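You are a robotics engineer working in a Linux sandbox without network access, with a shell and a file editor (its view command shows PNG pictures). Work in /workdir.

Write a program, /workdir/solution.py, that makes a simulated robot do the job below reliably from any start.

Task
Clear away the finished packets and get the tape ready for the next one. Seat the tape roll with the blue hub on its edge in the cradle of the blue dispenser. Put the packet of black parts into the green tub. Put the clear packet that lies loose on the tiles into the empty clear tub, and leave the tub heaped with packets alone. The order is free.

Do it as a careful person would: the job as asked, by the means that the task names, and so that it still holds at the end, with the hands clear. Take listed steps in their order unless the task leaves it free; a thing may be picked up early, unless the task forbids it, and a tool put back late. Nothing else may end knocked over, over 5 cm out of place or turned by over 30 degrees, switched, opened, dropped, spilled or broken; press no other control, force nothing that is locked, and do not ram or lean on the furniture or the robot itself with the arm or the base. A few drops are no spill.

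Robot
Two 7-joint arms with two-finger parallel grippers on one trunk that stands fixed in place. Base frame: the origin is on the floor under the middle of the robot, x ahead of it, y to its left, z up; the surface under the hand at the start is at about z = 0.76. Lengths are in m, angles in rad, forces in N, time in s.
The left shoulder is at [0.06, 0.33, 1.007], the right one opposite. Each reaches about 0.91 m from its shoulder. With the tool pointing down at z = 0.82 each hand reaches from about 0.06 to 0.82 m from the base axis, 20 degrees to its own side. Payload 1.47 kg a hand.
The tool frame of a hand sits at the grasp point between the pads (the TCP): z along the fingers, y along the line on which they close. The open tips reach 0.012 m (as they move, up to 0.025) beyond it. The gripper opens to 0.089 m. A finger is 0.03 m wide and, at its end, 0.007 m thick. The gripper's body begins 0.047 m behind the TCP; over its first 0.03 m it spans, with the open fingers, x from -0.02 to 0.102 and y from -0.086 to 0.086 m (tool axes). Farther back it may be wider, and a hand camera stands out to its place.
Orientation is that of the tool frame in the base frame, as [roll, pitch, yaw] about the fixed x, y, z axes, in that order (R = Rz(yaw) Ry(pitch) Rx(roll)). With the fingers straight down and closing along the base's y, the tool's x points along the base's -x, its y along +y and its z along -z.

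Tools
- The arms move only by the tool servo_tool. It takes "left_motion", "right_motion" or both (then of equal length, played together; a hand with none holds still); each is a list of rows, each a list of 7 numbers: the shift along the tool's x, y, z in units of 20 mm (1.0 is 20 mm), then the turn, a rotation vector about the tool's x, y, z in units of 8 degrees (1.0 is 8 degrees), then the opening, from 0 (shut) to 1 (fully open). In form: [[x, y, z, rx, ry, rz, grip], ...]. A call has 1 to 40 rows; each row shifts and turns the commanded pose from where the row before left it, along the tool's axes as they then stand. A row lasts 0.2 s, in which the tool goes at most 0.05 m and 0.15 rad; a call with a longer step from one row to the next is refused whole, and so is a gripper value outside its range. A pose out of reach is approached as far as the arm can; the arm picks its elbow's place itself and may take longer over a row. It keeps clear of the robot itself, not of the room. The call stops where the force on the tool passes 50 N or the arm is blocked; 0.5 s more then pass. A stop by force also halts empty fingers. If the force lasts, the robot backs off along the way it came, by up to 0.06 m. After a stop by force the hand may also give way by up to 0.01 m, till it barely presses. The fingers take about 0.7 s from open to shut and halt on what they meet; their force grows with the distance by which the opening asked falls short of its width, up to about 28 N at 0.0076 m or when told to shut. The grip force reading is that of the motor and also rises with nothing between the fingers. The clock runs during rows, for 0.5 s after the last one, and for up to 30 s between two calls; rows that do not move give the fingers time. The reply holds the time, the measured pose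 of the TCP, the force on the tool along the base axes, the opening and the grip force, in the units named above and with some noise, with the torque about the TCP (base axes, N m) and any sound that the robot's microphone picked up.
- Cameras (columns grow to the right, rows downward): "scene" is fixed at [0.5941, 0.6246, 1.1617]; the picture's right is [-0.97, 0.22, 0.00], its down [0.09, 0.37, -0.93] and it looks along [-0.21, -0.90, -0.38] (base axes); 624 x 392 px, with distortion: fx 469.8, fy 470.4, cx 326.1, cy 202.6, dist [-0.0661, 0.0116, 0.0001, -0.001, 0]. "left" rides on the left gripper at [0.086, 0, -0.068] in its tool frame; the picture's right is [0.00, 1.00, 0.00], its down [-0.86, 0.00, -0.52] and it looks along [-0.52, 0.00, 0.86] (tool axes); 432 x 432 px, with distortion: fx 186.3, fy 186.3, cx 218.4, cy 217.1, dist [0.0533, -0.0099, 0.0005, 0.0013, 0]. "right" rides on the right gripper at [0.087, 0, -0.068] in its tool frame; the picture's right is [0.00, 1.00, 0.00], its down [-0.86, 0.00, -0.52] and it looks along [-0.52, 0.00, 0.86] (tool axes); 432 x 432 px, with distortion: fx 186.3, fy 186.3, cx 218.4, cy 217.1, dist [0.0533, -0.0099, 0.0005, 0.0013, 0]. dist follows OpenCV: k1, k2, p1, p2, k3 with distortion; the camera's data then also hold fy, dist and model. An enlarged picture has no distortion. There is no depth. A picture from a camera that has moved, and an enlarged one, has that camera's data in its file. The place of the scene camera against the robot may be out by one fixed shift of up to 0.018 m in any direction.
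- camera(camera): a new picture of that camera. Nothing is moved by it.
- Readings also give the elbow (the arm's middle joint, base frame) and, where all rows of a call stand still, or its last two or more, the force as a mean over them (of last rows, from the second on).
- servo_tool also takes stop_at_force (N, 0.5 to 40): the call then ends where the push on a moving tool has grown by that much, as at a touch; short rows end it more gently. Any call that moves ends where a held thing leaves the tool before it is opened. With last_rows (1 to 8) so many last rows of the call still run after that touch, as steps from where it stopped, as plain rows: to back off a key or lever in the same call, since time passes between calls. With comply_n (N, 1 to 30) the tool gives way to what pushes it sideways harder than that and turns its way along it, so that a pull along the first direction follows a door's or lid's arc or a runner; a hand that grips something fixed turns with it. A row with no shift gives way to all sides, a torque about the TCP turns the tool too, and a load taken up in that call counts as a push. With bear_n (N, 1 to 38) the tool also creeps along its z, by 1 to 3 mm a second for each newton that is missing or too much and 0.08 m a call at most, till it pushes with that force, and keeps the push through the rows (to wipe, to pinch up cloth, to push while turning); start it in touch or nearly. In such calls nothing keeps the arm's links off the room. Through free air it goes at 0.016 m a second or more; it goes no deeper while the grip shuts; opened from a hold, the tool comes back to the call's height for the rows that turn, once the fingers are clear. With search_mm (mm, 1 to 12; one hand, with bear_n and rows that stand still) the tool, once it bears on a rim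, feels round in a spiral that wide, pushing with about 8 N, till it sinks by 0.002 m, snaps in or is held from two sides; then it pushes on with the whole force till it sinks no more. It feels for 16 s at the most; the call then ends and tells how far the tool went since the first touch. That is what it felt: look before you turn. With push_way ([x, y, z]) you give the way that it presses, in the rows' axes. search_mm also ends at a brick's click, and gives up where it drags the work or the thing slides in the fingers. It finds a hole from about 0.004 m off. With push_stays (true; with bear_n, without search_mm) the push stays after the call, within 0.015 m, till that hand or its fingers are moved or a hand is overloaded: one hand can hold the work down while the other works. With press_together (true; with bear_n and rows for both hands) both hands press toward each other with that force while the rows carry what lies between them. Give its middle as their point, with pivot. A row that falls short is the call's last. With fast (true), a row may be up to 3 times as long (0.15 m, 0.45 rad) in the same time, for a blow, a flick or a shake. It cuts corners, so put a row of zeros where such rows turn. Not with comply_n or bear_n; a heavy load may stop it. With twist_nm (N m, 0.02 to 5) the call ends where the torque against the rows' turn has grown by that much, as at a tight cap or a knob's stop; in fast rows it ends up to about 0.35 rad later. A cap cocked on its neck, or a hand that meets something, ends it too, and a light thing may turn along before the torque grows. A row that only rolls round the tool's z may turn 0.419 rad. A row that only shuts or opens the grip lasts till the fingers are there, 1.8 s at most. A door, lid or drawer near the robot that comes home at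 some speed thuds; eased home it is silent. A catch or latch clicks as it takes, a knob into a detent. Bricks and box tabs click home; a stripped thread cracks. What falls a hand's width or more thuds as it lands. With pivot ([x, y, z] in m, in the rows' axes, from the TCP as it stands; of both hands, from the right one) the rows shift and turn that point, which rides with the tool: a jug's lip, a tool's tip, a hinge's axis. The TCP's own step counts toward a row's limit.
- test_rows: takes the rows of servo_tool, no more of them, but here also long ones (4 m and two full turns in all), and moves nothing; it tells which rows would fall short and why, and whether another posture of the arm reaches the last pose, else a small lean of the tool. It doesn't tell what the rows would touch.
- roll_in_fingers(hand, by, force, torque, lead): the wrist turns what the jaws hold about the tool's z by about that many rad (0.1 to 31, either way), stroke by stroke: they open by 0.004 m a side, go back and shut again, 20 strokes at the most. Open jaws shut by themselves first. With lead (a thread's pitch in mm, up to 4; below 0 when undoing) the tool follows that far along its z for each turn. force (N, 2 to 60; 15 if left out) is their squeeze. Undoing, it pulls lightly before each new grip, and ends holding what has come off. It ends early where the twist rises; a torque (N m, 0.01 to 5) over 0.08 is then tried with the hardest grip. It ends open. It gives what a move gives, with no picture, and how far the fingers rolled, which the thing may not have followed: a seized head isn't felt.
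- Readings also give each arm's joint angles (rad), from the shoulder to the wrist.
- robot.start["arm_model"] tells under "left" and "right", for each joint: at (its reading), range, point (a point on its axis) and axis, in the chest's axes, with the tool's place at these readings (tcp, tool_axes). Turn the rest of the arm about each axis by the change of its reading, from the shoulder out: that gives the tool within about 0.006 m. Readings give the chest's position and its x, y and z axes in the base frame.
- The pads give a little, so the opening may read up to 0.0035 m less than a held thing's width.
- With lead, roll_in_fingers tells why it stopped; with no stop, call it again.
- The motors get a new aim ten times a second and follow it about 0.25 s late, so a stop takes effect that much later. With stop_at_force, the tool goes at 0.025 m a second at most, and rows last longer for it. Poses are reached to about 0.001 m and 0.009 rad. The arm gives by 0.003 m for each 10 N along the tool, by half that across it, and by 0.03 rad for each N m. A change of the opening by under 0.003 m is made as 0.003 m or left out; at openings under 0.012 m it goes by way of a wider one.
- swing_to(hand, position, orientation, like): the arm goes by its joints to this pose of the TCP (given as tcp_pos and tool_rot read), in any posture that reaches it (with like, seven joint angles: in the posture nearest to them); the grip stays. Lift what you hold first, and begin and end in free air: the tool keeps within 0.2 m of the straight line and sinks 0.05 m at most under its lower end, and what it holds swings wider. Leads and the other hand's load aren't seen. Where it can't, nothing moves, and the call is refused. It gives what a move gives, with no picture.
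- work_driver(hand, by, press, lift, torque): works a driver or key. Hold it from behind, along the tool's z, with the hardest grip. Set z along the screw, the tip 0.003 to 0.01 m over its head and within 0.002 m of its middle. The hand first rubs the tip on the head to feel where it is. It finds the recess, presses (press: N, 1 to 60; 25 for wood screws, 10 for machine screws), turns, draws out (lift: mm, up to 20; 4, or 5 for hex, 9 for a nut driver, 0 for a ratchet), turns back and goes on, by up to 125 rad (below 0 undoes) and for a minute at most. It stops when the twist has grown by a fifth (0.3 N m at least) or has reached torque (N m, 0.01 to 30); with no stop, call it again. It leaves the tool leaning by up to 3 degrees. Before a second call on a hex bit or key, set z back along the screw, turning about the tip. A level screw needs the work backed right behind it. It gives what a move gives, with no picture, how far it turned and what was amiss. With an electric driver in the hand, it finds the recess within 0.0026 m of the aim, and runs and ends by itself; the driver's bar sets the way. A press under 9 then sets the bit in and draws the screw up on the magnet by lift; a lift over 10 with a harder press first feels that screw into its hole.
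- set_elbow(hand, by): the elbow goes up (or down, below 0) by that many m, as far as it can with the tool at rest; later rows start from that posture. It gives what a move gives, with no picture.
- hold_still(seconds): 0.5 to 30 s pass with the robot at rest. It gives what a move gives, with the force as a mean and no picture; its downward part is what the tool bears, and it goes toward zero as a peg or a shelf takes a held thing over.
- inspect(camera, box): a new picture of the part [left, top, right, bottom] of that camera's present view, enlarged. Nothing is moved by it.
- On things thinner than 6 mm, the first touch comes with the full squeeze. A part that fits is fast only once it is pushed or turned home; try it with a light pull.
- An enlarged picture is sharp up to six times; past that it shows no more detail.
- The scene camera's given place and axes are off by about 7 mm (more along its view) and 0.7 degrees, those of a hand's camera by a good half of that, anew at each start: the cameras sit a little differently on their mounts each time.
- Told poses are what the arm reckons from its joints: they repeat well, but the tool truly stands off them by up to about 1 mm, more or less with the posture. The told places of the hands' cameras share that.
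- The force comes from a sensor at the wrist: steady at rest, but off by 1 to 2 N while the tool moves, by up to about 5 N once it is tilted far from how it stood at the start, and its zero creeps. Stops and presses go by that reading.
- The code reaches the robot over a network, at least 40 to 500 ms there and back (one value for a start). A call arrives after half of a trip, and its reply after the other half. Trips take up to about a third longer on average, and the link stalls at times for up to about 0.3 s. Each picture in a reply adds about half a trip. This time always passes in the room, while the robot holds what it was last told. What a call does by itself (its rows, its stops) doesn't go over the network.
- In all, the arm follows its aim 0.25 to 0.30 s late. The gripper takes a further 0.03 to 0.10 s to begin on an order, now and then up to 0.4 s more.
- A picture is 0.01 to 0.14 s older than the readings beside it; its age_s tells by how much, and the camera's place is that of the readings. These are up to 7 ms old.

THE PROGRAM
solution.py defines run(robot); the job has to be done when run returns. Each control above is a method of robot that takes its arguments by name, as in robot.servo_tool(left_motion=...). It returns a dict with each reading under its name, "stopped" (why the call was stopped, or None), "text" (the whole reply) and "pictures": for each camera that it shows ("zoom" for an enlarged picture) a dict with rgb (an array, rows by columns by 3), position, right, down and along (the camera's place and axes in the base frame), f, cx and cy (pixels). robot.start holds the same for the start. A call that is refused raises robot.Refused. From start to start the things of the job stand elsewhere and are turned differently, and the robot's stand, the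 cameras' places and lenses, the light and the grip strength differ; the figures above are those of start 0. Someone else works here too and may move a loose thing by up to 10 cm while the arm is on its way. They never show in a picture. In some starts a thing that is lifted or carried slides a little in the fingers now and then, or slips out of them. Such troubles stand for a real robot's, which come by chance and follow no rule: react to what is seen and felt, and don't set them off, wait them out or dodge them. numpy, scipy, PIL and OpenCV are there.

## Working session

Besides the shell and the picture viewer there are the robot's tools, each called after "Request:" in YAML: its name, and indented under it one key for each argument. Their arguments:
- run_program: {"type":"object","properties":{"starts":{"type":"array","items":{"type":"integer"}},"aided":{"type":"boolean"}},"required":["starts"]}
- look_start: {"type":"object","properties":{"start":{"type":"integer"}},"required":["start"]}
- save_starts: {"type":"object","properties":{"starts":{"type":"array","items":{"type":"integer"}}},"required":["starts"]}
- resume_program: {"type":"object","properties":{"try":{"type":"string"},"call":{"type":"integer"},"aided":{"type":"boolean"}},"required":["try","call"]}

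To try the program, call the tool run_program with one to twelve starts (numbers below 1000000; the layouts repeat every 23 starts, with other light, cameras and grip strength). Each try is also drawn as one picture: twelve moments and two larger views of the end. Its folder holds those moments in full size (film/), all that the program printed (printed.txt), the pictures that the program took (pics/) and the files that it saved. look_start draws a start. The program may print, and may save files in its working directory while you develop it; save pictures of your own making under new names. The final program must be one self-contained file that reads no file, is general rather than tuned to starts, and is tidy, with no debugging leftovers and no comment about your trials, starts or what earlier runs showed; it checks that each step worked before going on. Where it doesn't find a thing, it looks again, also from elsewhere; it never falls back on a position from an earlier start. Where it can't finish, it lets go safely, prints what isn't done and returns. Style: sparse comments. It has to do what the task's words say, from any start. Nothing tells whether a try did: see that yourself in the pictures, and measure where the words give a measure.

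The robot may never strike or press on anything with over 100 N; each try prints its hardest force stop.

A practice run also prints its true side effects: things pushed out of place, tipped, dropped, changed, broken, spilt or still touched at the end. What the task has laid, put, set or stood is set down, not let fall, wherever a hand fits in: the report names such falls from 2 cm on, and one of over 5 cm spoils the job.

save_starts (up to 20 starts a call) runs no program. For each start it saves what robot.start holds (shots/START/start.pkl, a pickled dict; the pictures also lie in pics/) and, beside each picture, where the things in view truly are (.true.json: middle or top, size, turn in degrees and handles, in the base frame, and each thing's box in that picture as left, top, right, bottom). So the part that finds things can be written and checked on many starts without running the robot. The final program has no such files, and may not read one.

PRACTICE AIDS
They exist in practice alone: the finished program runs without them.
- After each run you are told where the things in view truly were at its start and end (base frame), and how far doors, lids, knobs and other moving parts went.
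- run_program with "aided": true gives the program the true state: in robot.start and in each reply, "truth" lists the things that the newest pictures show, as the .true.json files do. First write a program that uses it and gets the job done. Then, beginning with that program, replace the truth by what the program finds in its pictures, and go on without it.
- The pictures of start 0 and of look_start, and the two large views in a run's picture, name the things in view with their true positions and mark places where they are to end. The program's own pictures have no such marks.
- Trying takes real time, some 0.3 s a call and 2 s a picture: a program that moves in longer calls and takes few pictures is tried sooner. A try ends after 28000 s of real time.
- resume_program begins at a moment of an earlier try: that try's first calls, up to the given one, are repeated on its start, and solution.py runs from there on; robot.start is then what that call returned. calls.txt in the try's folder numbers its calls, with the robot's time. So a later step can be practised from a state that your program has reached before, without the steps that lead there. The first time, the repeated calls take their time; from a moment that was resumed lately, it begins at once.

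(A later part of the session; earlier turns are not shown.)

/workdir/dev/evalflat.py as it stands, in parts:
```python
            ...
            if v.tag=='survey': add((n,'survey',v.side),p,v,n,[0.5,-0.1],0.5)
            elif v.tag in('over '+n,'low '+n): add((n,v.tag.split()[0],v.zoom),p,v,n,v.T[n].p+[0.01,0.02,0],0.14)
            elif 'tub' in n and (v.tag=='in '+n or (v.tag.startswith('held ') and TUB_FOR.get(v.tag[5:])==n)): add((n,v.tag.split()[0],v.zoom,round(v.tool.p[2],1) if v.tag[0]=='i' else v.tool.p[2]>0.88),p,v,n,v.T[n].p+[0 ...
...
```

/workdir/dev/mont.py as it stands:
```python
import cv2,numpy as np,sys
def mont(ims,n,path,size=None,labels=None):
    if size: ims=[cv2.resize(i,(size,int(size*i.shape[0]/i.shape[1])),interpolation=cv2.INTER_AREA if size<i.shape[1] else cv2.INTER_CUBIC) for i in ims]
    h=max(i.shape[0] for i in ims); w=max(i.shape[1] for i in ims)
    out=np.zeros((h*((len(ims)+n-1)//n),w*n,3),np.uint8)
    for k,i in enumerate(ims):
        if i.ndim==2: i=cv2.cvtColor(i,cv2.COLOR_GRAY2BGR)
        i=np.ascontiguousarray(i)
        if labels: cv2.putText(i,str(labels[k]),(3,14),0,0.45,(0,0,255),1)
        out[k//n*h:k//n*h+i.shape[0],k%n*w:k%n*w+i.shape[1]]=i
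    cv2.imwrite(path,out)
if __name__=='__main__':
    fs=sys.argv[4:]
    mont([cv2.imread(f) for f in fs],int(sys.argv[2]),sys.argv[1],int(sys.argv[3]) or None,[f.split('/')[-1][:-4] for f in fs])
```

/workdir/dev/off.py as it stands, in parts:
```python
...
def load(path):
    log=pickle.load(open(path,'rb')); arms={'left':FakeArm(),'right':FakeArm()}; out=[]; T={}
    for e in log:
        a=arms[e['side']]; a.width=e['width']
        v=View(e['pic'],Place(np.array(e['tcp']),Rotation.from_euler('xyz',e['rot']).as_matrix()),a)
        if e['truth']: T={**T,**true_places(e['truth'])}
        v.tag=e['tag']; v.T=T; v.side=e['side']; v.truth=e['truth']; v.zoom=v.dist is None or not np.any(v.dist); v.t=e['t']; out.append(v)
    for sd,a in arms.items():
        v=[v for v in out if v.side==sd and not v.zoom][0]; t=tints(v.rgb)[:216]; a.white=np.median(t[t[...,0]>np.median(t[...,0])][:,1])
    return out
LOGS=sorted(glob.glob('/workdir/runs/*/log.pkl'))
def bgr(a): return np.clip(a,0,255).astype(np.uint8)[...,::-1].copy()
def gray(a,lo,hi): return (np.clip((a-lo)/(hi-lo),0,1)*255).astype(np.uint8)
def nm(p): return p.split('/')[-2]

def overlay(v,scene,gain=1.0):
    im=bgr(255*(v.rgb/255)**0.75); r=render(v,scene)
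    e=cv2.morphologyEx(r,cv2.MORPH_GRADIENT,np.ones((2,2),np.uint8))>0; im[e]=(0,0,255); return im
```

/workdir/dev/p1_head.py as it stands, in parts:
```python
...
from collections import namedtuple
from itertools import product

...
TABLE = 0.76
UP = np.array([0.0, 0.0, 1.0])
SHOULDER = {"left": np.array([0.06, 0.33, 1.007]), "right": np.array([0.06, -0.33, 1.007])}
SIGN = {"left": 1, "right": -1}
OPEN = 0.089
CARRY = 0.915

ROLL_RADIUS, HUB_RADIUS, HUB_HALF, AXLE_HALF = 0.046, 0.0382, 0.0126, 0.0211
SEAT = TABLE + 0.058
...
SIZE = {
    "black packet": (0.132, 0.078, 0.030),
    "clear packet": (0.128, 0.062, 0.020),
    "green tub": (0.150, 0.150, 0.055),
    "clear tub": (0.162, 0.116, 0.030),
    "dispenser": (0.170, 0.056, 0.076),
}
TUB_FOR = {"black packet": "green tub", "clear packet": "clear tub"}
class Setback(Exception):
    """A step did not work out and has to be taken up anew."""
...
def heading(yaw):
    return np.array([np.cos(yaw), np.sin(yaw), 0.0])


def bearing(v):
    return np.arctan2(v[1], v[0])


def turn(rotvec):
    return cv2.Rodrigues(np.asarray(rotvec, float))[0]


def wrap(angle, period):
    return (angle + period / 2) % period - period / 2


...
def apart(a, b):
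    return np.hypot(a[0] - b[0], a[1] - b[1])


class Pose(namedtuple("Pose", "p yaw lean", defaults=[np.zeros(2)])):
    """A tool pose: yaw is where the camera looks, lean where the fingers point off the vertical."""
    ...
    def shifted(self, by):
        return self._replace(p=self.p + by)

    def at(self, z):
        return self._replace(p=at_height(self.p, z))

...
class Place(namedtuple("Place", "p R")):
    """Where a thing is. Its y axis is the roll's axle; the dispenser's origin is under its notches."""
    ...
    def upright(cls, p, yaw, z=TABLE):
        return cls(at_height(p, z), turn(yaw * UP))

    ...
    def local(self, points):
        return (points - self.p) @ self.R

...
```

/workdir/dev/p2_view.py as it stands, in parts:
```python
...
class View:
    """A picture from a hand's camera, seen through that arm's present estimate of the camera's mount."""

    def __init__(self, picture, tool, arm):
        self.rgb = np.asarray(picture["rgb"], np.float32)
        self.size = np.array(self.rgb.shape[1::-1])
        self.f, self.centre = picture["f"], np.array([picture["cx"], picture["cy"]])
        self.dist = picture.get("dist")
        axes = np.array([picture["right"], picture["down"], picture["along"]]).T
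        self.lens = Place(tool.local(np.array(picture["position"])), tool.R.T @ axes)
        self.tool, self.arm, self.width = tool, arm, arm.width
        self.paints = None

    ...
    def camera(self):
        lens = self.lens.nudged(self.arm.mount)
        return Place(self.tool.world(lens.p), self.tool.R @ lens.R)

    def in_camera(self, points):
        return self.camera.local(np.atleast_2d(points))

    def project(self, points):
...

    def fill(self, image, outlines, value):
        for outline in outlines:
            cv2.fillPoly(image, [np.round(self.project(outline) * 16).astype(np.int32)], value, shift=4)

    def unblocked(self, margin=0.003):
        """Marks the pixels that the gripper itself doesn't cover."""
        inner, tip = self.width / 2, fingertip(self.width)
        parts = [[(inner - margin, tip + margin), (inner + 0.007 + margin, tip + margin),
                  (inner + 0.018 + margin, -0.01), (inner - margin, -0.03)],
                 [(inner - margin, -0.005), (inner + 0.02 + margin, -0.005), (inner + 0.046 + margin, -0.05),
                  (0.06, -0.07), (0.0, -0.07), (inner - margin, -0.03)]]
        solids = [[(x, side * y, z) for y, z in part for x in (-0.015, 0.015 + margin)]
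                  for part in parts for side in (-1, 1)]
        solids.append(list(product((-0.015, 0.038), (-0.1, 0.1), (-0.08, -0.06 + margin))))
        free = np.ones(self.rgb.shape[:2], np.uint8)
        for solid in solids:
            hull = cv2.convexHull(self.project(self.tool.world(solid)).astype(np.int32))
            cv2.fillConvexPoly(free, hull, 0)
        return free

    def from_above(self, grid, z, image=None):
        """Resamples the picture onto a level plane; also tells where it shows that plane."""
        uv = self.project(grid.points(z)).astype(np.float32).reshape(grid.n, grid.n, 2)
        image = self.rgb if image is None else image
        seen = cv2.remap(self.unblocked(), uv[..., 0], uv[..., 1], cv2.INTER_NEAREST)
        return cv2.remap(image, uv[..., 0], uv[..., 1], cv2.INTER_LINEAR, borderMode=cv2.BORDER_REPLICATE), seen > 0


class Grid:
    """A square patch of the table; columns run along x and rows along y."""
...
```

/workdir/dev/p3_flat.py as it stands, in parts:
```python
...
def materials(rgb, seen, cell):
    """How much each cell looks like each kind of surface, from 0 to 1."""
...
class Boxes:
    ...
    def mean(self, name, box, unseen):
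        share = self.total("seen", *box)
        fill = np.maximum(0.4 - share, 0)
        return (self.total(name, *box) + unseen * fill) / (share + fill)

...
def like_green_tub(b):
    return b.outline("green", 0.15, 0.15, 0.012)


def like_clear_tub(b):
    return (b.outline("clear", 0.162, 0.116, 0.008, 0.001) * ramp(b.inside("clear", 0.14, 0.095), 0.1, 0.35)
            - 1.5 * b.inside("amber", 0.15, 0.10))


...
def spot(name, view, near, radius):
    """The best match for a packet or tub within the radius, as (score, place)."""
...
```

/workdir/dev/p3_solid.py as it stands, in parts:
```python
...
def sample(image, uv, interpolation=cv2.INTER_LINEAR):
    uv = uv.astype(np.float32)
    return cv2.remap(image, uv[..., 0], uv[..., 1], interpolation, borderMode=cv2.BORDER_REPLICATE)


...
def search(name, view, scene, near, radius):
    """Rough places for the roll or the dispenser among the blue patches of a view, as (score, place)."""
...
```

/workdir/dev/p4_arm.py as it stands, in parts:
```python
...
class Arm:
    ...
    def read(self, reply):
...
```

View /tmp/a.png

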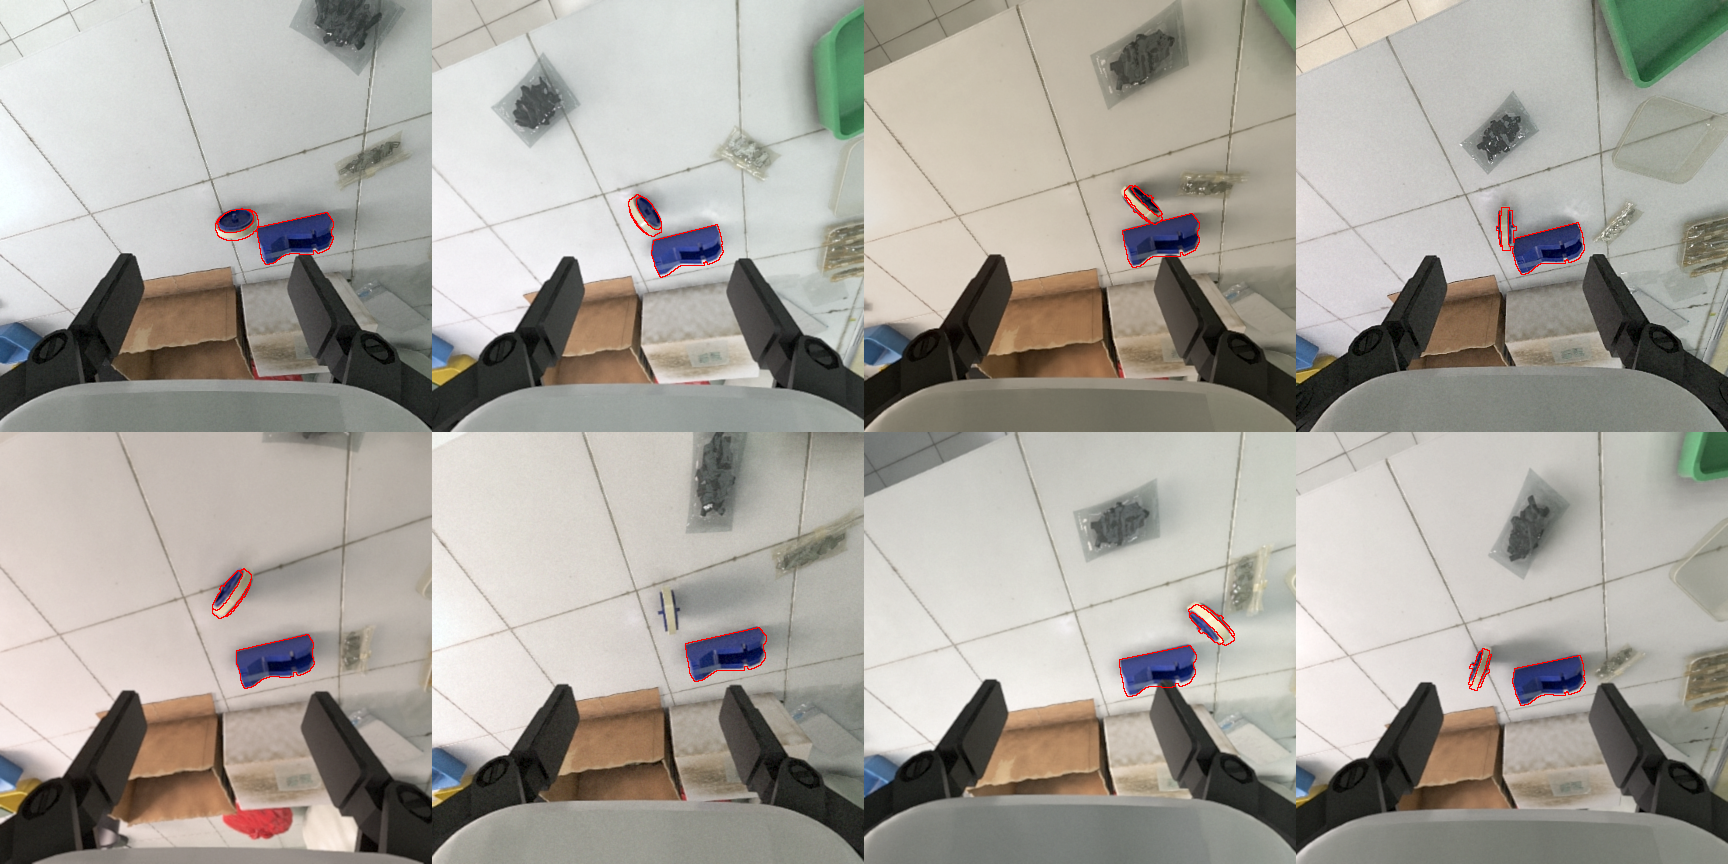

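```bash
cd /workdir && tail -50 runs/008_start2/solution.py; cat runs/008_start2/printed.txt | tail -30
```

```text
        for i in range(0,len(rows),40):
            rep=s.read(s.r.servo_tool(**{s.side+'_motion':rows[i:i+40]},**kw))
            if rep['stopped']: break
        if not quiet: print(s.side[0],np.round(p,4),'err',np.round((s.p-p)*1000,1),'rot',round(Rot.from_matrix(s.R.T@orient(yaw,lean)).magnitude(),3),'f',s.f,'w',s.w,s.gf,'q4,7',s.q[3],s.q[6],'t',rep['time_s'],rep['stopped'] or '',[l for l in rep['text'].split('\n') if 'sound' in l or 'short' in l])
        return rep
    def jaws(s,g):
        s.grip=g
        rep=s.read(s.r.servo_tool(**{s.side+'_motion':[[0,0,0,0,0,0,g]]*3}))
        print('jaws',g,'w',s.w,s.gf,'f',s.f,s.p,rep['stopped'] or '',[l for l in rep['text'].split('\n') if 'sound' in l])
    def shot(s):
        rep=s.r.camera(camera=s.side); pic=rep['pictures'][s.side]
        pic.update(tcp=s.p.copy(),R=s.R.copy(),truth=rep.get('truth'),w=s.w); s.pic=pic; return pic
    def zoom(s,P,half):
        z=zoom(s.r,s.side,s.pic,P,half); z.update(tcp=s.p.copy(),R=s.R.copy(),w=s.w); return z
def project(pic,P):
    d=np.atleast_2d(P)-pic['position']
    x=d@pic['right']/(d@pic['along']); y=d@pic['down']/(d@pic['along'])
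    if pic.get('dist') is not None:
        k1,k2,p1,p2,k3=pic['dist']; r2=x*x+y*y; g=1+k1*r2+k2*r2**2+k3*r2**3
        x,y=x*g+2*p1*x*y+p2*(r2+2*x*x), y*g+p1*(r2+2*y*y)+2*p2*x*y
    return np.c_[pic['cx']+pic['f']*x,pic['cy']+pic.get('fy',pic['f'])*y]
def zoom(robot,cam,pic,P,half):
    u,v=project(pic,P)[0]; h=half*pic['f']/((np.array(P)-pic['position'])@pic['along'])
    H,W=pic['rgb'].shape[:2]
    box=[int(max(0,u-h)),int(max(0,v-h)),int(min(W,u+h)),int(min(H,v+h))]
    rep=robot.inspect(camera=cam,box=box); z=rep['pictures']['zoom']; z['truth']=rep.get('truth')
    return z
def thing(rep,name):
    return [t for t in rep['truth'] if t['name']==name][0]

def near(y,ref,per=np.pi): return y+per*np.round((ref-y)/per)
def run(robot):
    a=Arm(robot,'right'); S=robot.start; a.grip=0
    sc=robot.camera(camera='scene')['pictures']['scene']
    def tell(name):
        t=a.shot()['truth']; print([[v for k,v in x.items() if k not in('name','box','size','foot_top_z')] for x in t if x['name']==name])
    a.jaws(0.4); robot.hold_still(seconds=2)
    t=thing(a.shot(),'tape roll'); c=np.array(t['centre']); print(t)
    yaw=-1.57; e=np.radians(30); X=orient(yaw)[:,0]; lean=-X[:2]*e; R=orient(yaw,lean)
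    off=R@[0.012,0,0.025]
    a.move(c+[0,0,0.08]-off,yaw,lean); a.shot(); a.zoom(c,0.06)
    a.move(c+[0,0,0.028]-off,yaw,lean); a.move(c+[0,0,0.0]-off,yaw,lean,stop_at_force=1.5,step=0.002); print('corner',a.p+off); tell('tape roll'); zoom(robot,'scene',sc,c,0.08)
    a.move(a.p+[0,0,0.001]); a.jaws(0); tell('tape roll'); a.zoom(c,0.06)
    rel=a.R.T@(c-a.p)
    a.move(a.p+[0,0,0.08],step=0.015); tell('tape roll'); a.zoom(a.p+a.R@rel,0.06)
    yaw=-np.pi; X=orient(yaw)[:,0]; lean=X[:2]*(np.pi/2-e); R=orient(yaw,lean)
    g=np.array([0.5,-0.28,0.806])
    a.move(g+[0,0,0.05]-R@rel,yaw,lean); tell('tape roll'); a.zoom(a.p+a.R@rel,0.06)
    a.move(g+[0,0,0.008]-R@rel,yaw,lean); a.move(g-[0,0,0.01]-R@rel,yaw,lean,stop_at_force=1.0,step=0.002); tell('tape roll'); zoom(robot,'scene',sc,g,0.15)
    a.jaws(0.3); a.move(a.p-0.06*R[:,2]); tell('tape roll')
jaws 0.4 w 0.036 0.0 f [-0.1 -0.1  0. ] [ 0.5063 -0.2853  0.9382]  []
{'name': 'tape roll', 'centre': [0.409, -0.245, 0.781], 'size': [0.092, 0.042, 0.092], 'yaw': -112.0, 'tilt': 104, 'foot_top_z': [0.749, 0.813]}
r [ 0.409  -0.2429  0.8887] err [-0.4 -0.  -0.1] rot 0.004 f [ 0.1 -0.2  0. ] w 0.036 0.0 q4,7 2.379 -0.74 t 20.2  []
r [ 0.409  -0.2429  0.8367] err [ 0.8 -0.5  0.1] rot 0.005 f [0.  0.2 0. ] w 0.036 0.0 q4,7 2.421 -0.742 t 21.9  []
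r [ 0.409  -0.2429  0.8087] err [ 0.5  0.6 13.6] rot 0.004 f [0.2 0.1 0.3] w 0.036 0.5 q4,7 2.431 -0.74 t 24.6 stopped in row 10 (right hand): the force on the tool changed by as much as was asked; the commanded pose now lies on the row's line, as far along as the tool got []
corner [ 0.4095 -0.2444  0.7946]
[[[0.413, -0.246, 0.781], -111.0, 90]]
r [ 0.4095 -0.2423  0.8233] err [-0.3  0.   0. ] rot 0.001 f [-0.1  0.  -0.5] w 0.036 0.0 q4,7 2.431 -0.74 t 26.2  []
jaws 0 w 0.0071 21.9 f [ 0.2 -0.3  1.3] [ 0.4093 -0.2421  0.8237]  []
[[[0.411, -0.246, 0.781], -111.0, 95]]
r [ 0.4093 -0.2421  0.9037] err [-0.5 -0.8 -0.4] rot 0.002 f [-0.2 -0.1 -0.9] w 0.0071 22.2 q4,7 2.351 -0.759 t 30.5  []
[[[0.41, -0.247, 0.861], -111.0, 94]]
r [ 0.4573 -0.2802  0.8589] err [0.3 0.7 0.2] rot 0.007 f [-0.2  0.2 -1. ] w 0.0071 22.1 q4,7 2.883 2.534 t 36.1  []
[[[0.5, -0.281, 0.856], 85.0, 69]]
r [ 0.4573 -0.2802  0.8169] err [-0.3 -0.4 -0.2] rot 0.004 f [-0.1  0.  -0.6] w 0.0071 21.6 q4,7 2.862 2.848 t 37.9  []
r [ 0.4573 -0.2802  0.7989] err [ 0.4 -0.8 10.6] rot 0.005 f [-0.2 -0.1  0.3] w 0.0071 21.7 q4,7 2.852 2.974 t 39.7 stopped in row 6 (right hand): the force on the tool changed by as much as was asked; the commanded pose now lies on the row's line, as far along as the tool got []
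[[[0.5, -0.282, 0.806], 86.0, 70]]
jaws 0.3 w 0.0267 0.1 f [-0.4 -0.1  0. ] [ 0.4573 -0.2801  0.8095]  []
r [ 0.4053 -0.2801  0.8395] err [ 0.1 -0.3  0.5] rot 0.002 f [ 0.  -0.3 -0.1] w 0.0267 0.0 q4,7 3.067 2.435 t 43.3  []
[[[0.5, -0.291, 0.806], 86.0, 59]]
```

```bash
cd /workdir/dev && cat > tubsize.py <<'EOF'
exec(open('/workdir/dev/off.py').read())
acc={}
for p in LOGS:
    V=load(p); [v for v in V if v.side=='right'][0].arm.mount=np.load(p[:-7]+'mount.npy')
    for v in V:
        if v.side!='right': continue
        for n,mat in(('green tub','green'),('clear tub','clear')):
            if v.tag=='in '+n or (v.tag.startswith('held ') and TUB_FOR.get(v.tag[5:])==n and v.tool.p[2]>0.88):
                T=v.T[n]
                for h in (-0.004,0,0.004):
                    g=Grid(T.p,0.2,0.001); rgb,seen=v.from_above(g,TABLE+LOOKS[n][1]+h); m=materials(rgb,seen,0.001)[mat]
                    W=cv2.getRotationMatrix2D(((g.n-1)/2,)*2,np.degrees(T.yaw),1)
                    a=acc.setdefault((n,h),[0,0]); a[0]=a[0]+cv2.warpAffine((m*seen).astype(np.float32),W,(g.n,g.n)); a[1]=a[1]+cv2.warpAffine(seen.astype(np.float32),W,(g.n,g.n))
ims=[]
for k,(a,b) in acc.items():
    m=a/(b+1e-6); c=200; px=m[c-30:c+30].mean(0); py=m[:,c-30:c+30].mean(1)
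    print(k); print(' x',(px[c+66:c+96:2]).round(2),(px[c-66:c-96:-2]).round(2)); r=66 if k[0][0]=='g' else 46; print(' y',r,(py[c+r:c+r+30:2]).round(2),(py[c-r:c-r-30:-2]).round(2))
    ims.append(gray(m,0,1)[70:330,70:330])
mont(ims,6,'/tmp/a.png')
EOF
python3 tubsize.py
```

```text
('green tub', -0.004)
 x [0.97 0.98 0.98 0.99 0.99 1.   1.   1.   0.82 0.19 0.05 0.02 0.   0.   0.  ] [0.97 0.98 0.99 0.99 1.   1.   1.   0.97 0.73 0.19 0.01 0.   0.   0.   0.  ]
 y 66 [0.97 0.99 1.   1.   1.   1.   1.   0.98 0.6  0.2  0.06 0.01 0.   0.   0.  ] [1.   1.   1.   1.   1.   1.   1.   0.95 0.72 0.2  0.   0.   0.   0.   0.  ]
('green tub', 0)
 x [0.97 0.98 0.99 0.99 1.   1.   1.   0.94 0.21 0.04 0.01 0.   0.   0.   0.  ] [0.98 0.99 0.99 1.   1.   1.   1.   0.93 0.24 0.01 0.   0.   0.   0.   0.  ]
 y 66 [0.98 1.   1.   1.   1.   1.   1.   0.95 0.22 0.03 0.01 0.   0.   0.   0.  ] [1.   1.   1.   1.   1.   1.   1.   0.89 0.17 0.   0.   0.   0.   0.   0.  ]
('green tub', 0.004)
 x [0.98 0.98 0.99 1.   1.   1.   0.96 0.35 0.04 0.01 0.   0.   0.   0.   0.  ] [0.98 0.99 1.   1.   1.   1.   0.95 0.48 0.02 0.   0.   0.   0.   0.   0.  ]
 y 66 [0.98 1.   1.   1.   1.   1.   0.96 0.58 0.03 0.01 0.   0.   0.   0.   0.  ] [1.   1.   1.   1.   1.   1.   0.88 0.42 0.   0.   0.   0.   0.   0.   0.  ]
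('clear tub', -0.004)
 x [0.83 0.86 0.95 0.97 0.98 1.   0.99 1.   1.   0.9  0.57 0.19 0.06 0.07 0.07] [0.84 0.87 0.92 0.96 1.   1.   1.   0.99 0.95 0.74 0.27 0.08 0.03 0.02 0.02]
 y 46 [1.   1.   1.   1.   1.   0.99 0.98 0.92 0.73 0.26 0.07 0.02 0.01 0.01 0.01] [1.   1.   1.   1.   1.   0.99 0.96 0.91 0.59 0.18 0.06 0.05 0.05 0.04 0.04]
('clear tub', 0)
 x [0.83 0.87 0.97 0.96 0.99 1.   1.   0.99 0.94 0.68 0.16 0.06 0.07 0.07 0.06] [0.84 0.87 0.92 0.96 1.   1.   1.   0.99 0.94 0.6  0.09 0.02 0.02 0.02 0.02]
 y 46 [1.   1.   1.   1.   1.   0.99 0.95 0.87 0.46 0.1  0.03 0.01 0.01 0.01 0.01] [1.   1.   1.   0.99 1.   0.99 0.95 0.79 0.32 0.08 0.06 0.05 0.04 0.04 0.04]
('clear tub', 0.004)
 x [0.83 0.89 0.97 0.97 0.99 1.   0.98 0.92 0.69 0.27 0.07 0.07 0.06 0.06 0.07] [0.84 0.87 0.92 0.95 0.99 1.   1.   0.95 0.84 0.36 0.05 0.02 0.02 0.02 0.03]
 y 46 [1.   1.   1.   1.   0.99 0.98 0.92 0.68 0.2  0.05 0.01 0.01 0.01 0.01 0.01] [1.   1.   1.   1.   0.99 0.97 0.91 0.53 0.12 0.06 0.05 0.05 0.04 0.04 0.03]
```

```bash
cd /workdir/dev && sed -i 's/b.outline("green", 0.15, 0.15, 0.012)/b.outline("green", 0.162, 0.162, 0.012)/; s/b.outline("clear", 0.162, 0.116, 0.008, 0.001)/b.outline("clear", 0.169, 0.123, 0.008, 0.001)/' p3_flat.py && sed -i 's/"green tub": (0.150, 0.150, 0.055)/"green tub": (0.162, 0.162, 0.055)/; s/"clear tub": (0.162, 0.116, 0.030)/"clear tub": (0.169, 0.123, 0.030)/' p1_head.py && sed -i "s/elif v.tag in('over '+n,'low '+n)/elif v.tag in('over '+n,'low '+n,'at '+n)/" evalflat.py && python3 evalflat.py 2>&1 | sed 's/np.float64//g; s/np.True_/T/; s/np.False_/F/'
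```

```text
('black packet', 'at', False) n 11 good 11 score [0.73 1.02 1.05] mm [5.1 9.7] deg [2. 9.] BAD []
('black packet', 'low', False) n 14 good 13 score [0.87 1.06 1.13] mm [4.  8.8] deg [1. 7.] BAD [('0', 1.1)]
('black packet', 'over', False) n 16 good 16 score [0.93 1.05 1.12] mm [ 2.6 10.8] deg [0. 6.] BAD []
('black packet', 'over', True) n 16 good 16 score [0.92 1.06 1.13] mm [ 2.9 10.8] deg [0. 6.] BAD []
('black packet', 'survey', 'left') n 11 good 4 score [0.63 0.67 0.9 ] mm [11.2 18.1] deg [ 5. 30.] BAD [('1', 0.64), ('5', 0.22)]
('black packet', 'survey', 'right') n 11 good 10 score [0.64 1.   1.13] mm [6.  7.6] deg [ 3. 35.] BAD []
('clear packet', 'at', False) n 11 good 11 score [0.62 0.83 0.91] mm [ 5.4 12.6] deg [3. 5.] BAD []
('clear packet', 'low', False) n 11 good 11 score [0.65 0.78 0.91] mm [ 4.1 12.6] deg [2. 4.] BAD []
('clear packet', 'over', False) n 11 good 11 score [0.49 0.73 0.91] mm [ 4.6 12.6] deg [1. 5.] BAD []
('clear packet', 'over', True) n 11 good 11 score [0.55 0.75 0.91] mm [4.5 7.8] deg [1. 4.] BAD []
('clear packet', 'survey', 'left') n 11 good 10 score [0.63 0.71 0.83] mm [ 4.2 11.4] deg [2. 4.] BAD [('8', 0.27)]
('clear packet', 'survey', 'right') n 11 good 11 score [0.57 0.81 0.89] mm [4.1 8.9] deg [2. 8.] BAD []
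('clear tub', 'held', False, F) n 11 good 11 score [0.55 0.58 0.62] mm [1.9 8.2] deg [1. 2.] BAD []
('clear tub', 'held', False, T) n 11 good 11 score [0.53 0.67 0.76] mm [3.7 8.2] deg [1. 2.] BAD []
('clear tub', 'in', False, (0.9)) n 5 good 5 score [0.58 0.69 0.86] mm [3.2 6.3] deg [0. 2.] BAD []
('clear tub', 'in', False, (1.0)) n 6 good 6 score [0.54 0.78 0.82] mm [4.4 9. ] deg [1. 2.] BAD []
('clear tub', 'in', True, (0.9)) n 5 good 5 score [0.31 0.68 0.8 ] mm [4.7 6.3] deg [0. 1.] BAD []
('clear tub', 'in', True, (1.0)) n 6 good 6 score [0.43 0.8  0.84] mm [4.7 9. ] deg [1. 2.] BAD []
('clear tub', 'survey', 'left') n 11 good 10 score [0.42 0.6  0.71] mm [ 3.7 11.5] deg [1. 3.] BAD [('0', 0.25)]
('clear tub', 'survey', 'right') n 11 good 5 score [0.42 0.46 0.62] mm [ 9.2 16.4] deg [1. 2.] BAD [('3', 0.27), ('1', 0.32), ('12', 0.28), ('13', 0.34), ('14', 0.38), ('7', 0.32)]
('green tub', 'held', False, F) n 11 good 11 score [0.59 0.61 0.64] mm [0.7 7.2] deg [1. 2.] BAD []
('green tub', 'held', False, T) n 11 good 11 score [0.72 0.74 0.83] mm [1.  8.5] deg [1. 2.] BAD []
('green tub', 'in', False, (0.9)) n 7 good 7 score [0.85 0.9  0.92] mm [1.1 7.4] deg [2. 2.] BAD []
('green tub', 'in', False, (1.0)) n 4 good 4 score [0.87 0.88 0.92] mm [0.9 1.1] deg [1. 2.] BAD []
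('green tub', 'in', True, (0.9)) n 7 good 7 score [0.81 0.84 0.92] mm [0.7 9. ] deg [1. 2.] BAD []
('green tub', 'in', True, (1.0)) n 4 good 4 score [0.83 0.89 0.92] mm [0.9 1.1] deg [0. 1.] BAD []
('green tub', 'survey', 'left') n 11 good 11 score [0.49 0.76 0.85] mm [3.4 9.6] deg [1. 2.] BAD []
('green tub', 'survey', 'right') n 11 good 4 score [0.42 0.46 0.48] mm [10.3 13.3] deg [2. 4.] BAD [('3', 0.31), ('1', 0.37), ('12', 0.32), ('13', 0.31), ('14', 0.31), ('7', 0.32), ('8', 0.37)]
34.21840190887451
```

```bash
cd /workdir/dev && cp p4_arm.py p4_old.txt && cat > p4_arm.py <<'EOF'


# ---------------------------------------------------------------- reach and clearance

def fingertip(width):
    """How far the tips reach beyond the TCP; the fingers swing forward as they shut."""
    return np.sqrt(0.055 ** 2 - (width / 2 - 0.009) ** 2) - 0.030


def stretch(side, pose):
    """Distance from the shoulder to the wrist; the arm is straight at 0.649."""
    z = pose.R[:, 2]
    to_flange = pose.p - 0.247 * z - SHOULDER[side]
    along = to_flange @ z
    return np.hypot(along, np.linalg.norm(to_flange - along * z) - 0.076)


def outward(side, p):
    return heading(bearing(p - SHOULDER[side]))


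def within_reach(side, pose):
    while stretch(side, pose) > 0.641 and apart(pose.p, SHOULDER[side]) > 0.3:
        pose = pose.shifted(-0.002 * outward(side, pose.p))
    return pose


def easy_yaw(side, p):
    """The yaw at which the last joint is in the middle of its range."""
    return bearing(p - SHOULDER[side]) + SIGN[side] * np.pi


def yaws_like(side, p, yaw, period):
    middle = easy_yaw(side, p)
    options = middle + wrap(yaw - middle, period) + period * np.arange(-12, 13)
    return options[abs(options - middle) < 2.9]


def lined_up(side, place, period=np.pi, skew=0.0):
    """Poses in line with a thing, upright or leaning to gain reach."""
    out, along = outward(side, place.p)[:2], heading(place.yaw + skew)[:2]
    leans = [np.zeros(2)] + [a * way for a in np.arange(0.04, 0.5, 0.04) for way in (out, along * np.sign(along @ out))]
    return [Pose(place.p, yaw, lean) for yaw in yaws_like(side, place.p, place.yaw + skew, period) for lean in leans]


@lru_cache
def hand_points(width):
    inner, tip = width / 2, fingertip(width)
    half = [(0.015, inner, tip), (0.015, inner + 0.007, tip), (0.015, inner + 0.014, 0.0), (0.015, inner + 0.024, -0.025),
            (0.02, inner + 0.042, -0.047), (0.038, 0.06, -0.075), (0.056, 0.015, -0.075)]
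    points = [(sx * x, sy * y, z) for x, y, z in half for sx in (-1, 0, 1) for sy in (-1, 1)]
    return np.array(points + list(product((0.07, 0.086, 0.102), (-0.02, 0, 0.02), [-0.047])))


def gap_to(name, place, points):
    q = place.local(np.atleast_2d(points))
    if name == "roll":
        out = np.c_[np.hypot(q[:, 0], q[:, 2]) - ROLL_RADIUS, abs(q[:, 1]) - AXLE_HALF]
    elif name == "dispenser":
        out = np.c_[abs(q[:, 0] + 0.031) - 0.085, abs(q[:, 1]) - WALL_OUT, q[:, 2] - np.interp(q[:, 0], *WALL[2:-2].T)]
    else:
        out = np.c_[abs(q[:, :2]), q[:, 2]] - np.multiply(SIZE[name], [0.5, 0.5, 1])
        if "tub" in name:
            out = np.c_[out, -0.012 - out[:, :2].max(1)]
    return (np.linalg.norm(np.maximum(out, 0), axis=1) + np.minimum(out.max(1), 0)).min()


def awkwardness(side, pose, width, obstacles):
    """Cost of working at a pose; from HOPELESS on it is ruled out."""
    reach = max(stretch(side, pose), stretch(side, pose.shifted(0.03 * UP)))
    if reach > 0.644:
        return 2 * HOPELESS + reach
    points = pose.p + hand_points(width) @ pose.R.T
    gap = min([gap_to(name, place, points) for name, place in obstacles.items()]
              + [np.hypot(*(points - shoulder)[:, :2].T).min() - 0.11 for shoulder in SHOULDER.values()])
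    return (HOPELESS * (gap < 0.001) + 200 * max(0, 0.018 - gap) + 40 * max(0, reach - 0.632)
            + 30 * max(0, points[:, 0].max() - 0.8) + 1.5 * max(0, abs(pose.yaw - easy_yaw(side, pose.p)) - 2.4))


def grazing(pose):
    """The pose at the height where the closing fingertips just clear the table."""
    lowest = min((hand_points(width) @ pose.R[2]).min() for width in (0.06, 0.03, 0.015))
    return pose.at(TABLE + 0.0015 - lowest)


# ---------------------------------------------------------------- arms

class Arm:
    def __init__(self, robot, side):
        self.robot, self.side = robot, side
        self.mount, self.white, self.opening = np.zeros(6), 0.0, OPEN
        self.pose = Pose(None, SIGN[side] * (robot.start[f"{side}_joint angles"][6] + np.pi - 0.5))
        self.read(robot.start)
        self.lens = View(robot.start["pictures"][side], self)

    def read(self, reply):
        R = Rotation.from_euler("xyz", reply[f"{self.side}_tool_rot"]).as_matrix()
        lean = R[:2, 2] / np.sinc(np.arccos(np.clip(-R[2, 2], -1, 1)) / np.pi)
        yaw = bearing(-turn([-lean[1], lean[0], 0]) @ R[:, 0])
        yaw = self.pose.yaw + wrap(yaw - self.pose.yaw, 2 * np.pi)
        self.pose = Pose(np.array(reply[f"{self.side}_tcp_pos"]), yaw, lean)
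        self.width = reply[f"{self.side}_width"]

    @property
    def tool(self):
        return Place(self.pose.p, self.pose.R)

    @property
    def holding(self):
        return self.opening == 0 and self.width > 0.001

    def rows(self, waypoints, step):
        rows, start = [], self.pose
        for goal in waypoints:
            angle = abs(goal.yaw - start.yaw) + np.linalg.norm(goal.lean - start.lean)
            count = int(max(np.linalg.norm(goal.p - start.p) / step, angle / 0.14)) + 1
            poses = [Pose(*(a + (b - a) * k / count for a, b in zip(start, goal))) for k in range(count + 1)]
            for a, b in zip(poses, poses[1:]):
                spin = Rotation.from_matrix(a.R.T @ b.R).as_rotvec() / np.radians(8)
                rows.append([*((b.p - a.p) @ a.R / 0.02).tolist(), *spin.tolist(), self.opening / OPEN])
            start = goal
        return rows

    def send(self, rows, **options):
        # A call turns by less than half a turn, so that the winding of the wrist stays known.
        for first in range(0, len(rows), 22):
            try:
                reply = self.robot.servo_tool(**{f"{self.side}_motion": rows[first:first + 22]}, **options)
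            except self.robot.Refused as refusal:
                raise Setback(str(refusal))
            self.read(reply)
            if reply["stopped"]:
                return reply["stopped"]
        return None

    def move(self, *waypoints, step=0.04):
        stopped = self.send(self.rows(waypoints, step))
        if stopped:
            raise Setback(stopped)

    def feel(self, goal, force, step=0.003):
        """Goes toward the goal and ends at the first touch."""
        stopped = self.send(self.rows([goal], step), stop_at_force=force)
        if stopped and "left the tool" in stopped:
            raise Setback(stopped)

    def settle(self, goal, tolerance=0.002):
        for _ in range(3):
            if np.linalg.norm(self.pose.p - goal.p) + 0.08 * abs(self.pose.R - goal.R).max() < tolerance:
                return
            self.move(goal, step=0.02)
        if np.linalg.norm(self.pose.p - goal.p) > 0.004 or abs(self.pose.R - goal.R).max() > 0.04:
            raise Setback(f"the {self.side} hand falls short of its goal")

    def rise(self, height=CARRY):
        if self.pose.p[2] < height - 0.004:
            heights = np.linspace(self.pose.p[2], height, 4)[1:]
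            self.move(*(within_reach(self.side, self.pose.at(z)) for z in heights), step=0.025)

    def travel(self, goal, height=CARRY):
        """Goes over the things on the table, rising first and sinking last."""
        goal = within_reach(self.side, goal)
        if apart(goal.p, self.pose.p) < 0.03 and abs(goal.yaw - self.pose.yaw) < 0.3:
            height = min(height, self.pose.p[2])
        self.rise(height)
        above = [within_reach(self.side, goal.at(height))] if goal.p[2] < height - 0.004 else []
        self.move(*above, goal, step=0.03 if self.holding else 0.04)

    def jaws(self, opening):
        self.opening = float(np.clip(opening, 0, OPEN))
        self.send([[0, 0, 0, 0, 0, 0, self.opening / OPEN]] * 3)

    def set_down(self, pose, force):
        """Lowers what is held till it touches, lets go and draws back."""
        self.travel(pose.shifted(0.035 * UP))
        self.settle(pose.shifted(0.035 * UP), 0.003)
        self.feel(pose.shifted(-0.015 * UP), force)
        self.move(self.pose.shifted(0.001 * UP))
        self.jaws(self.width + 0.022)
        back = UP if np.linalg.norm(pose.lean) < 0.6 else -pose.R[:, 2]
        self.move(within_reach(self.side, self.pose.shifted(0.05 * back)), step=0.02)
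        self.rise()

    def park(self):
        p = np.array([0.33, SIGN[self.side] * 0.52, 1.08])
        if np.linalg.norm(self.pose.p - p) > 0.03:
            self.travel(Pose(p, np.clip(self.pose.yaw, *(easy_yaw(self.side, p) + [-2.4, 2.4]))))

    def look(self, at=None, radius=None):
        """A picture from the hand's camera, enlarged about a point if one is given."""
        if at is None:
            return View(self.robot.camera(camera=self.side)["pictures"][self.side], self)
        lens = self.lens
        lens.tool = self.tool
        half = np.clip(radius * lens.f / max(lens.in_camera(at)[0, 2], 0.05), 36, 215)
        u, v = np.clip(lens.project(at)[0], half, lens.size - half)
        box = [int(u - half), int(v - half), int(u + half), int(v + half)]
        return View(self.robot.inspect(camera=self.side, box=box)["pictures"]["zoom"], self)
EOF
python3 - <<'EOF'
s=open('p2_view.py').read()
s=s.replace("def __init__(self, picture, tool, arm):\n","def __init__(self, picture, arm):\n        tool = arm.tool\n")
a=s.index("    def fill("); b=s.index("    def unblocked(")
s=s[:a]+s[b:]
s=s.replace("def from_above(self, grid, z, image=None):","def from_above(self, grid, z):").replace("        image = self.rgb if image is None else image\n","").replace("cv2.remap(image, uv[..., 0], uv[..., 1], cv2.INTER_LINEAR, borderMode=cv2.BORDER_REPLICATE), seen > 0","sample(self.rgb, uv), seen > 0")
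open('p2_view.py','w').write(s)
s=open('p1_head.py').read()
s=s.replace("from itertools","from functools import lru_cache\nfrom itertools").replace("CARRY = 0.915\n","CARRY = 0.915\nHOPELESS = 30\n").replace('    "dispenser": (0.170, 0.056, 0.076),\n','')
open('p1_head.py','w').write(s)
s=open('off.py').read()
s=s.replace("v=View(e['pic'],Place(np.array(e['tcp']),Rotation.from_euler('xyz',e['rot']).as_matrix()),a)","a.tool=Place(np.array(e['tcp']),Rotation.from_euler('xyz',e['rot']).as_matrix()); v=View(e['pic'],a)")
open('off.py','w').write(s)
EOF
cat > evalin.py <<'EOF'
exec(open('/workdir/dev/off.py').read())
ims=[]
for p in LOGS:
    V=load(p); [v for v in V if v.side=='right'][0].arm.mount=np.load(p[:-7]+'mount.npy'); line=nm(p)
    for v in V:
        for n,t in TUB_FOR.items():
            if v.tag=='in '+t and not v.zoom or (v.tag=='in survey' and v.side=='left'):
                s,pl=spot(n,v,v.T[t].p,0.14); line+=' | %s %s %.2f %.0fmm %.0f (%.0f)'%(n[0],v.tag[3:6],s,apart(pl.p,v.T[n].p)*1000,np.degrees(wrap(pl.yaw-v.T[n].yaw,np.pi)),apart(v.T[t].p,v.T[n].p)*1000)
            if v.tag=='in '+t and v.zoom and len(ims)<8: ims.append(bgr(v.rgb))
    print(line)
    for v in V:
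        if v.tag=='in dispenser':
            d=v.T['dispenser']; T=v.T['roll']; t0=time.time()
            st=[q for _,q in search('roll',v,{'dispenser':d},T.p,0.15)[:5]]+[Place.upright(d.p,d.yaw,SEAT)]
            r=[fit('roll',[v],{'dispenser':d,'roll':q}) for q in st]; pl,sh=max(r,key=lambda a:a[1])
            print('    roll',[round(float(a[1]),2) for a in r],((pl.p-T.p)*1000).round(1),'axle',pl.R[:,1].round(2),'%.1fs'%(time.time()-t0))
            if nm(p) in('009_start3','010_start1','010_start0','010_start6'): ims.append(overlay(v,{'dispenser':d,'roll':pl}))
mont(ims,6,'/tmp/a.png',size=320)
EOF
python3 evalin.py
```

```text
009_start3 | b gre 0.49 38mm -31 (4) | c cle 0.41 140mm -85 (4) | b sur 0.54 42mm -31 (4) | c sur 0.63 2mm -5 (4)
    roll [0.89, 0.87, 0.89, 0.88, 0.0] [0.3 0.6 1.9] axle [0.23 0.06 0.97] 0.3s
    roll [0.83, 0.84, 0.84, 0.85, 0.0] [-0.5  0.3  1.4] axle [0.22 0.09 0.97] 0.3s
010_start0 | b gre 0.38 34mm -25 (2) | c cle 0.54 6mm -1 (6) | b sur 0.38 42mm -25 (2) | c sur 0.65 4mm -4 (6)
    roll [0.9] [-0.1  2.   2.8] axle [-1.    0.01 -0.01] 0.0s
    roll [0.98] [-0.6 -0.6  2.4] axle [-1.    0.01 -0.  ] 0.0s
010_start1 | b gre 0.49 4mm -6 (3) | c cle 0.67 2mm -11 (11) | b sur 0.43 49mm 49 (3) | c sur 0.65 6mm -11 (11)
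    roll [0.94, 0.95, 0.95, 0.95, 0.0] [0.4 0.4 0.3] axle [-0.07 -0.21  0.97] 0.3s
    roll [0.98, 0.98, 0.98, 0.99, 0.0] [-0.4  0.7  0.9] axle [-0.08 -0.22  0.97] 0.3s
010_start10 | b gre 0.48 5mm 1 (4) | c cle 0.53 6mm -8 (5) | b sur 0.36 50mm 36 (4) | c sur 0.41 7mm -10 (5)
    roll [0.94] [ 0.7 -0.4  0.4] axle [-1.    0.    0.01] 0.0s
    roll [0.98] [1.1 0.  0.4] axle [-1. -0. -0.] 0.0s
010_start12 | b gre 0.58 9mm -1 (6) | c cle 0.43 11mm -4 (8) | b sur 0.05 62mm 56 (6) | c sur 0.58 5mm -4 (8)
    roll [0.7] [ 1.  -4.8  6.8] axle [-1.  0. -0.] 0.0s
    roll [0.93] [0.3 0.1 1.6] axle [-1.    0.   -0.01] 0.0s
010_start13 | b gre 0.41 39mm -28 (4) | c cle 0.47 4mm -8 (2) | b sur 0.36 41mm 63 (4) | c sur 0.51 7mm -12 (2)
    roll [0.82] [-0.1  1.   2.6] axle [-1.    0.01 -0.  ] 0.0s
    roll [0.98] [-0.4 -0.1  0.7] axle [-1.  0. -0.] 0.0s
010_start14 | b gre 0.41 53mm -27 (1) | c cle 0.79 3mm -1 (142) | b sur 0.43 47mm -54 (1) | c sur 0.70 5mm -3 (142)
    roll [0.82] [ 0.5 -1.3 -0.4] axle [-1.    0.01 -0.01] 0.0s
    roll [0.98] [-1.   0.   1.9] axle [-1.    0.   -0.01] 0.0s
010_start5 | b gre 0.50 34mm -33 (3) | c cle 0.61 5mm -12 (10) | b sur 0.53 54mm 55 (3) | c sur 0.74 11mm -10 (10)
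    roll [0.89] [-0.4  0.1  2.1] axle [-1.    0.    0.01] 0.0s
    roll [0.97] [-0.4 -0.6  1. ] axle [-1.  0. -0.] 0.0s
010_start6 | b gre 0.43 48mm -48 (5) | c cle 0.62 6mm -4 (2) | b sur 0.42 54mm -53 (5) | c sur 0.60 11mm -10 (2)
    roll [0.89] [-1.6  0.2  3.7] axle [-1.   -0.    0.01] 0.0s
    roll [0.99] [-1.  -0.7  2.9] axle [-1.   -0.01 -0.  ] 0.0s
010_start7 | b gre 0.51 5mm -4 (4) | c cle 0.50 6mm -4 (4) | b sur 0.50 2mm 1 (4) | c sur 0.55 3mm -2 (4)
    roll [0.81] [ 0.4 -0.2  0.8] axle [-1. -0.  0.] 0.0s
    roll [0.94] [0.  0.1 1.5] axle [-1. -0. -0.] 0.0s
010_start8 | b gre 0.40 41mm -32 (1) | c cle 0.02 411mm 56 (363) | b sur 0.38 48mm -27 (1) | c sur 0.02 295mm 23 (363)
    roll [0.87] [-0.9  0.4  1.4] axle [-1.  0.  0.] 0.0s
    roll [0.98] [-1.5  0.3  0.6] axle [-1.  0.  0.] 0.0s
```

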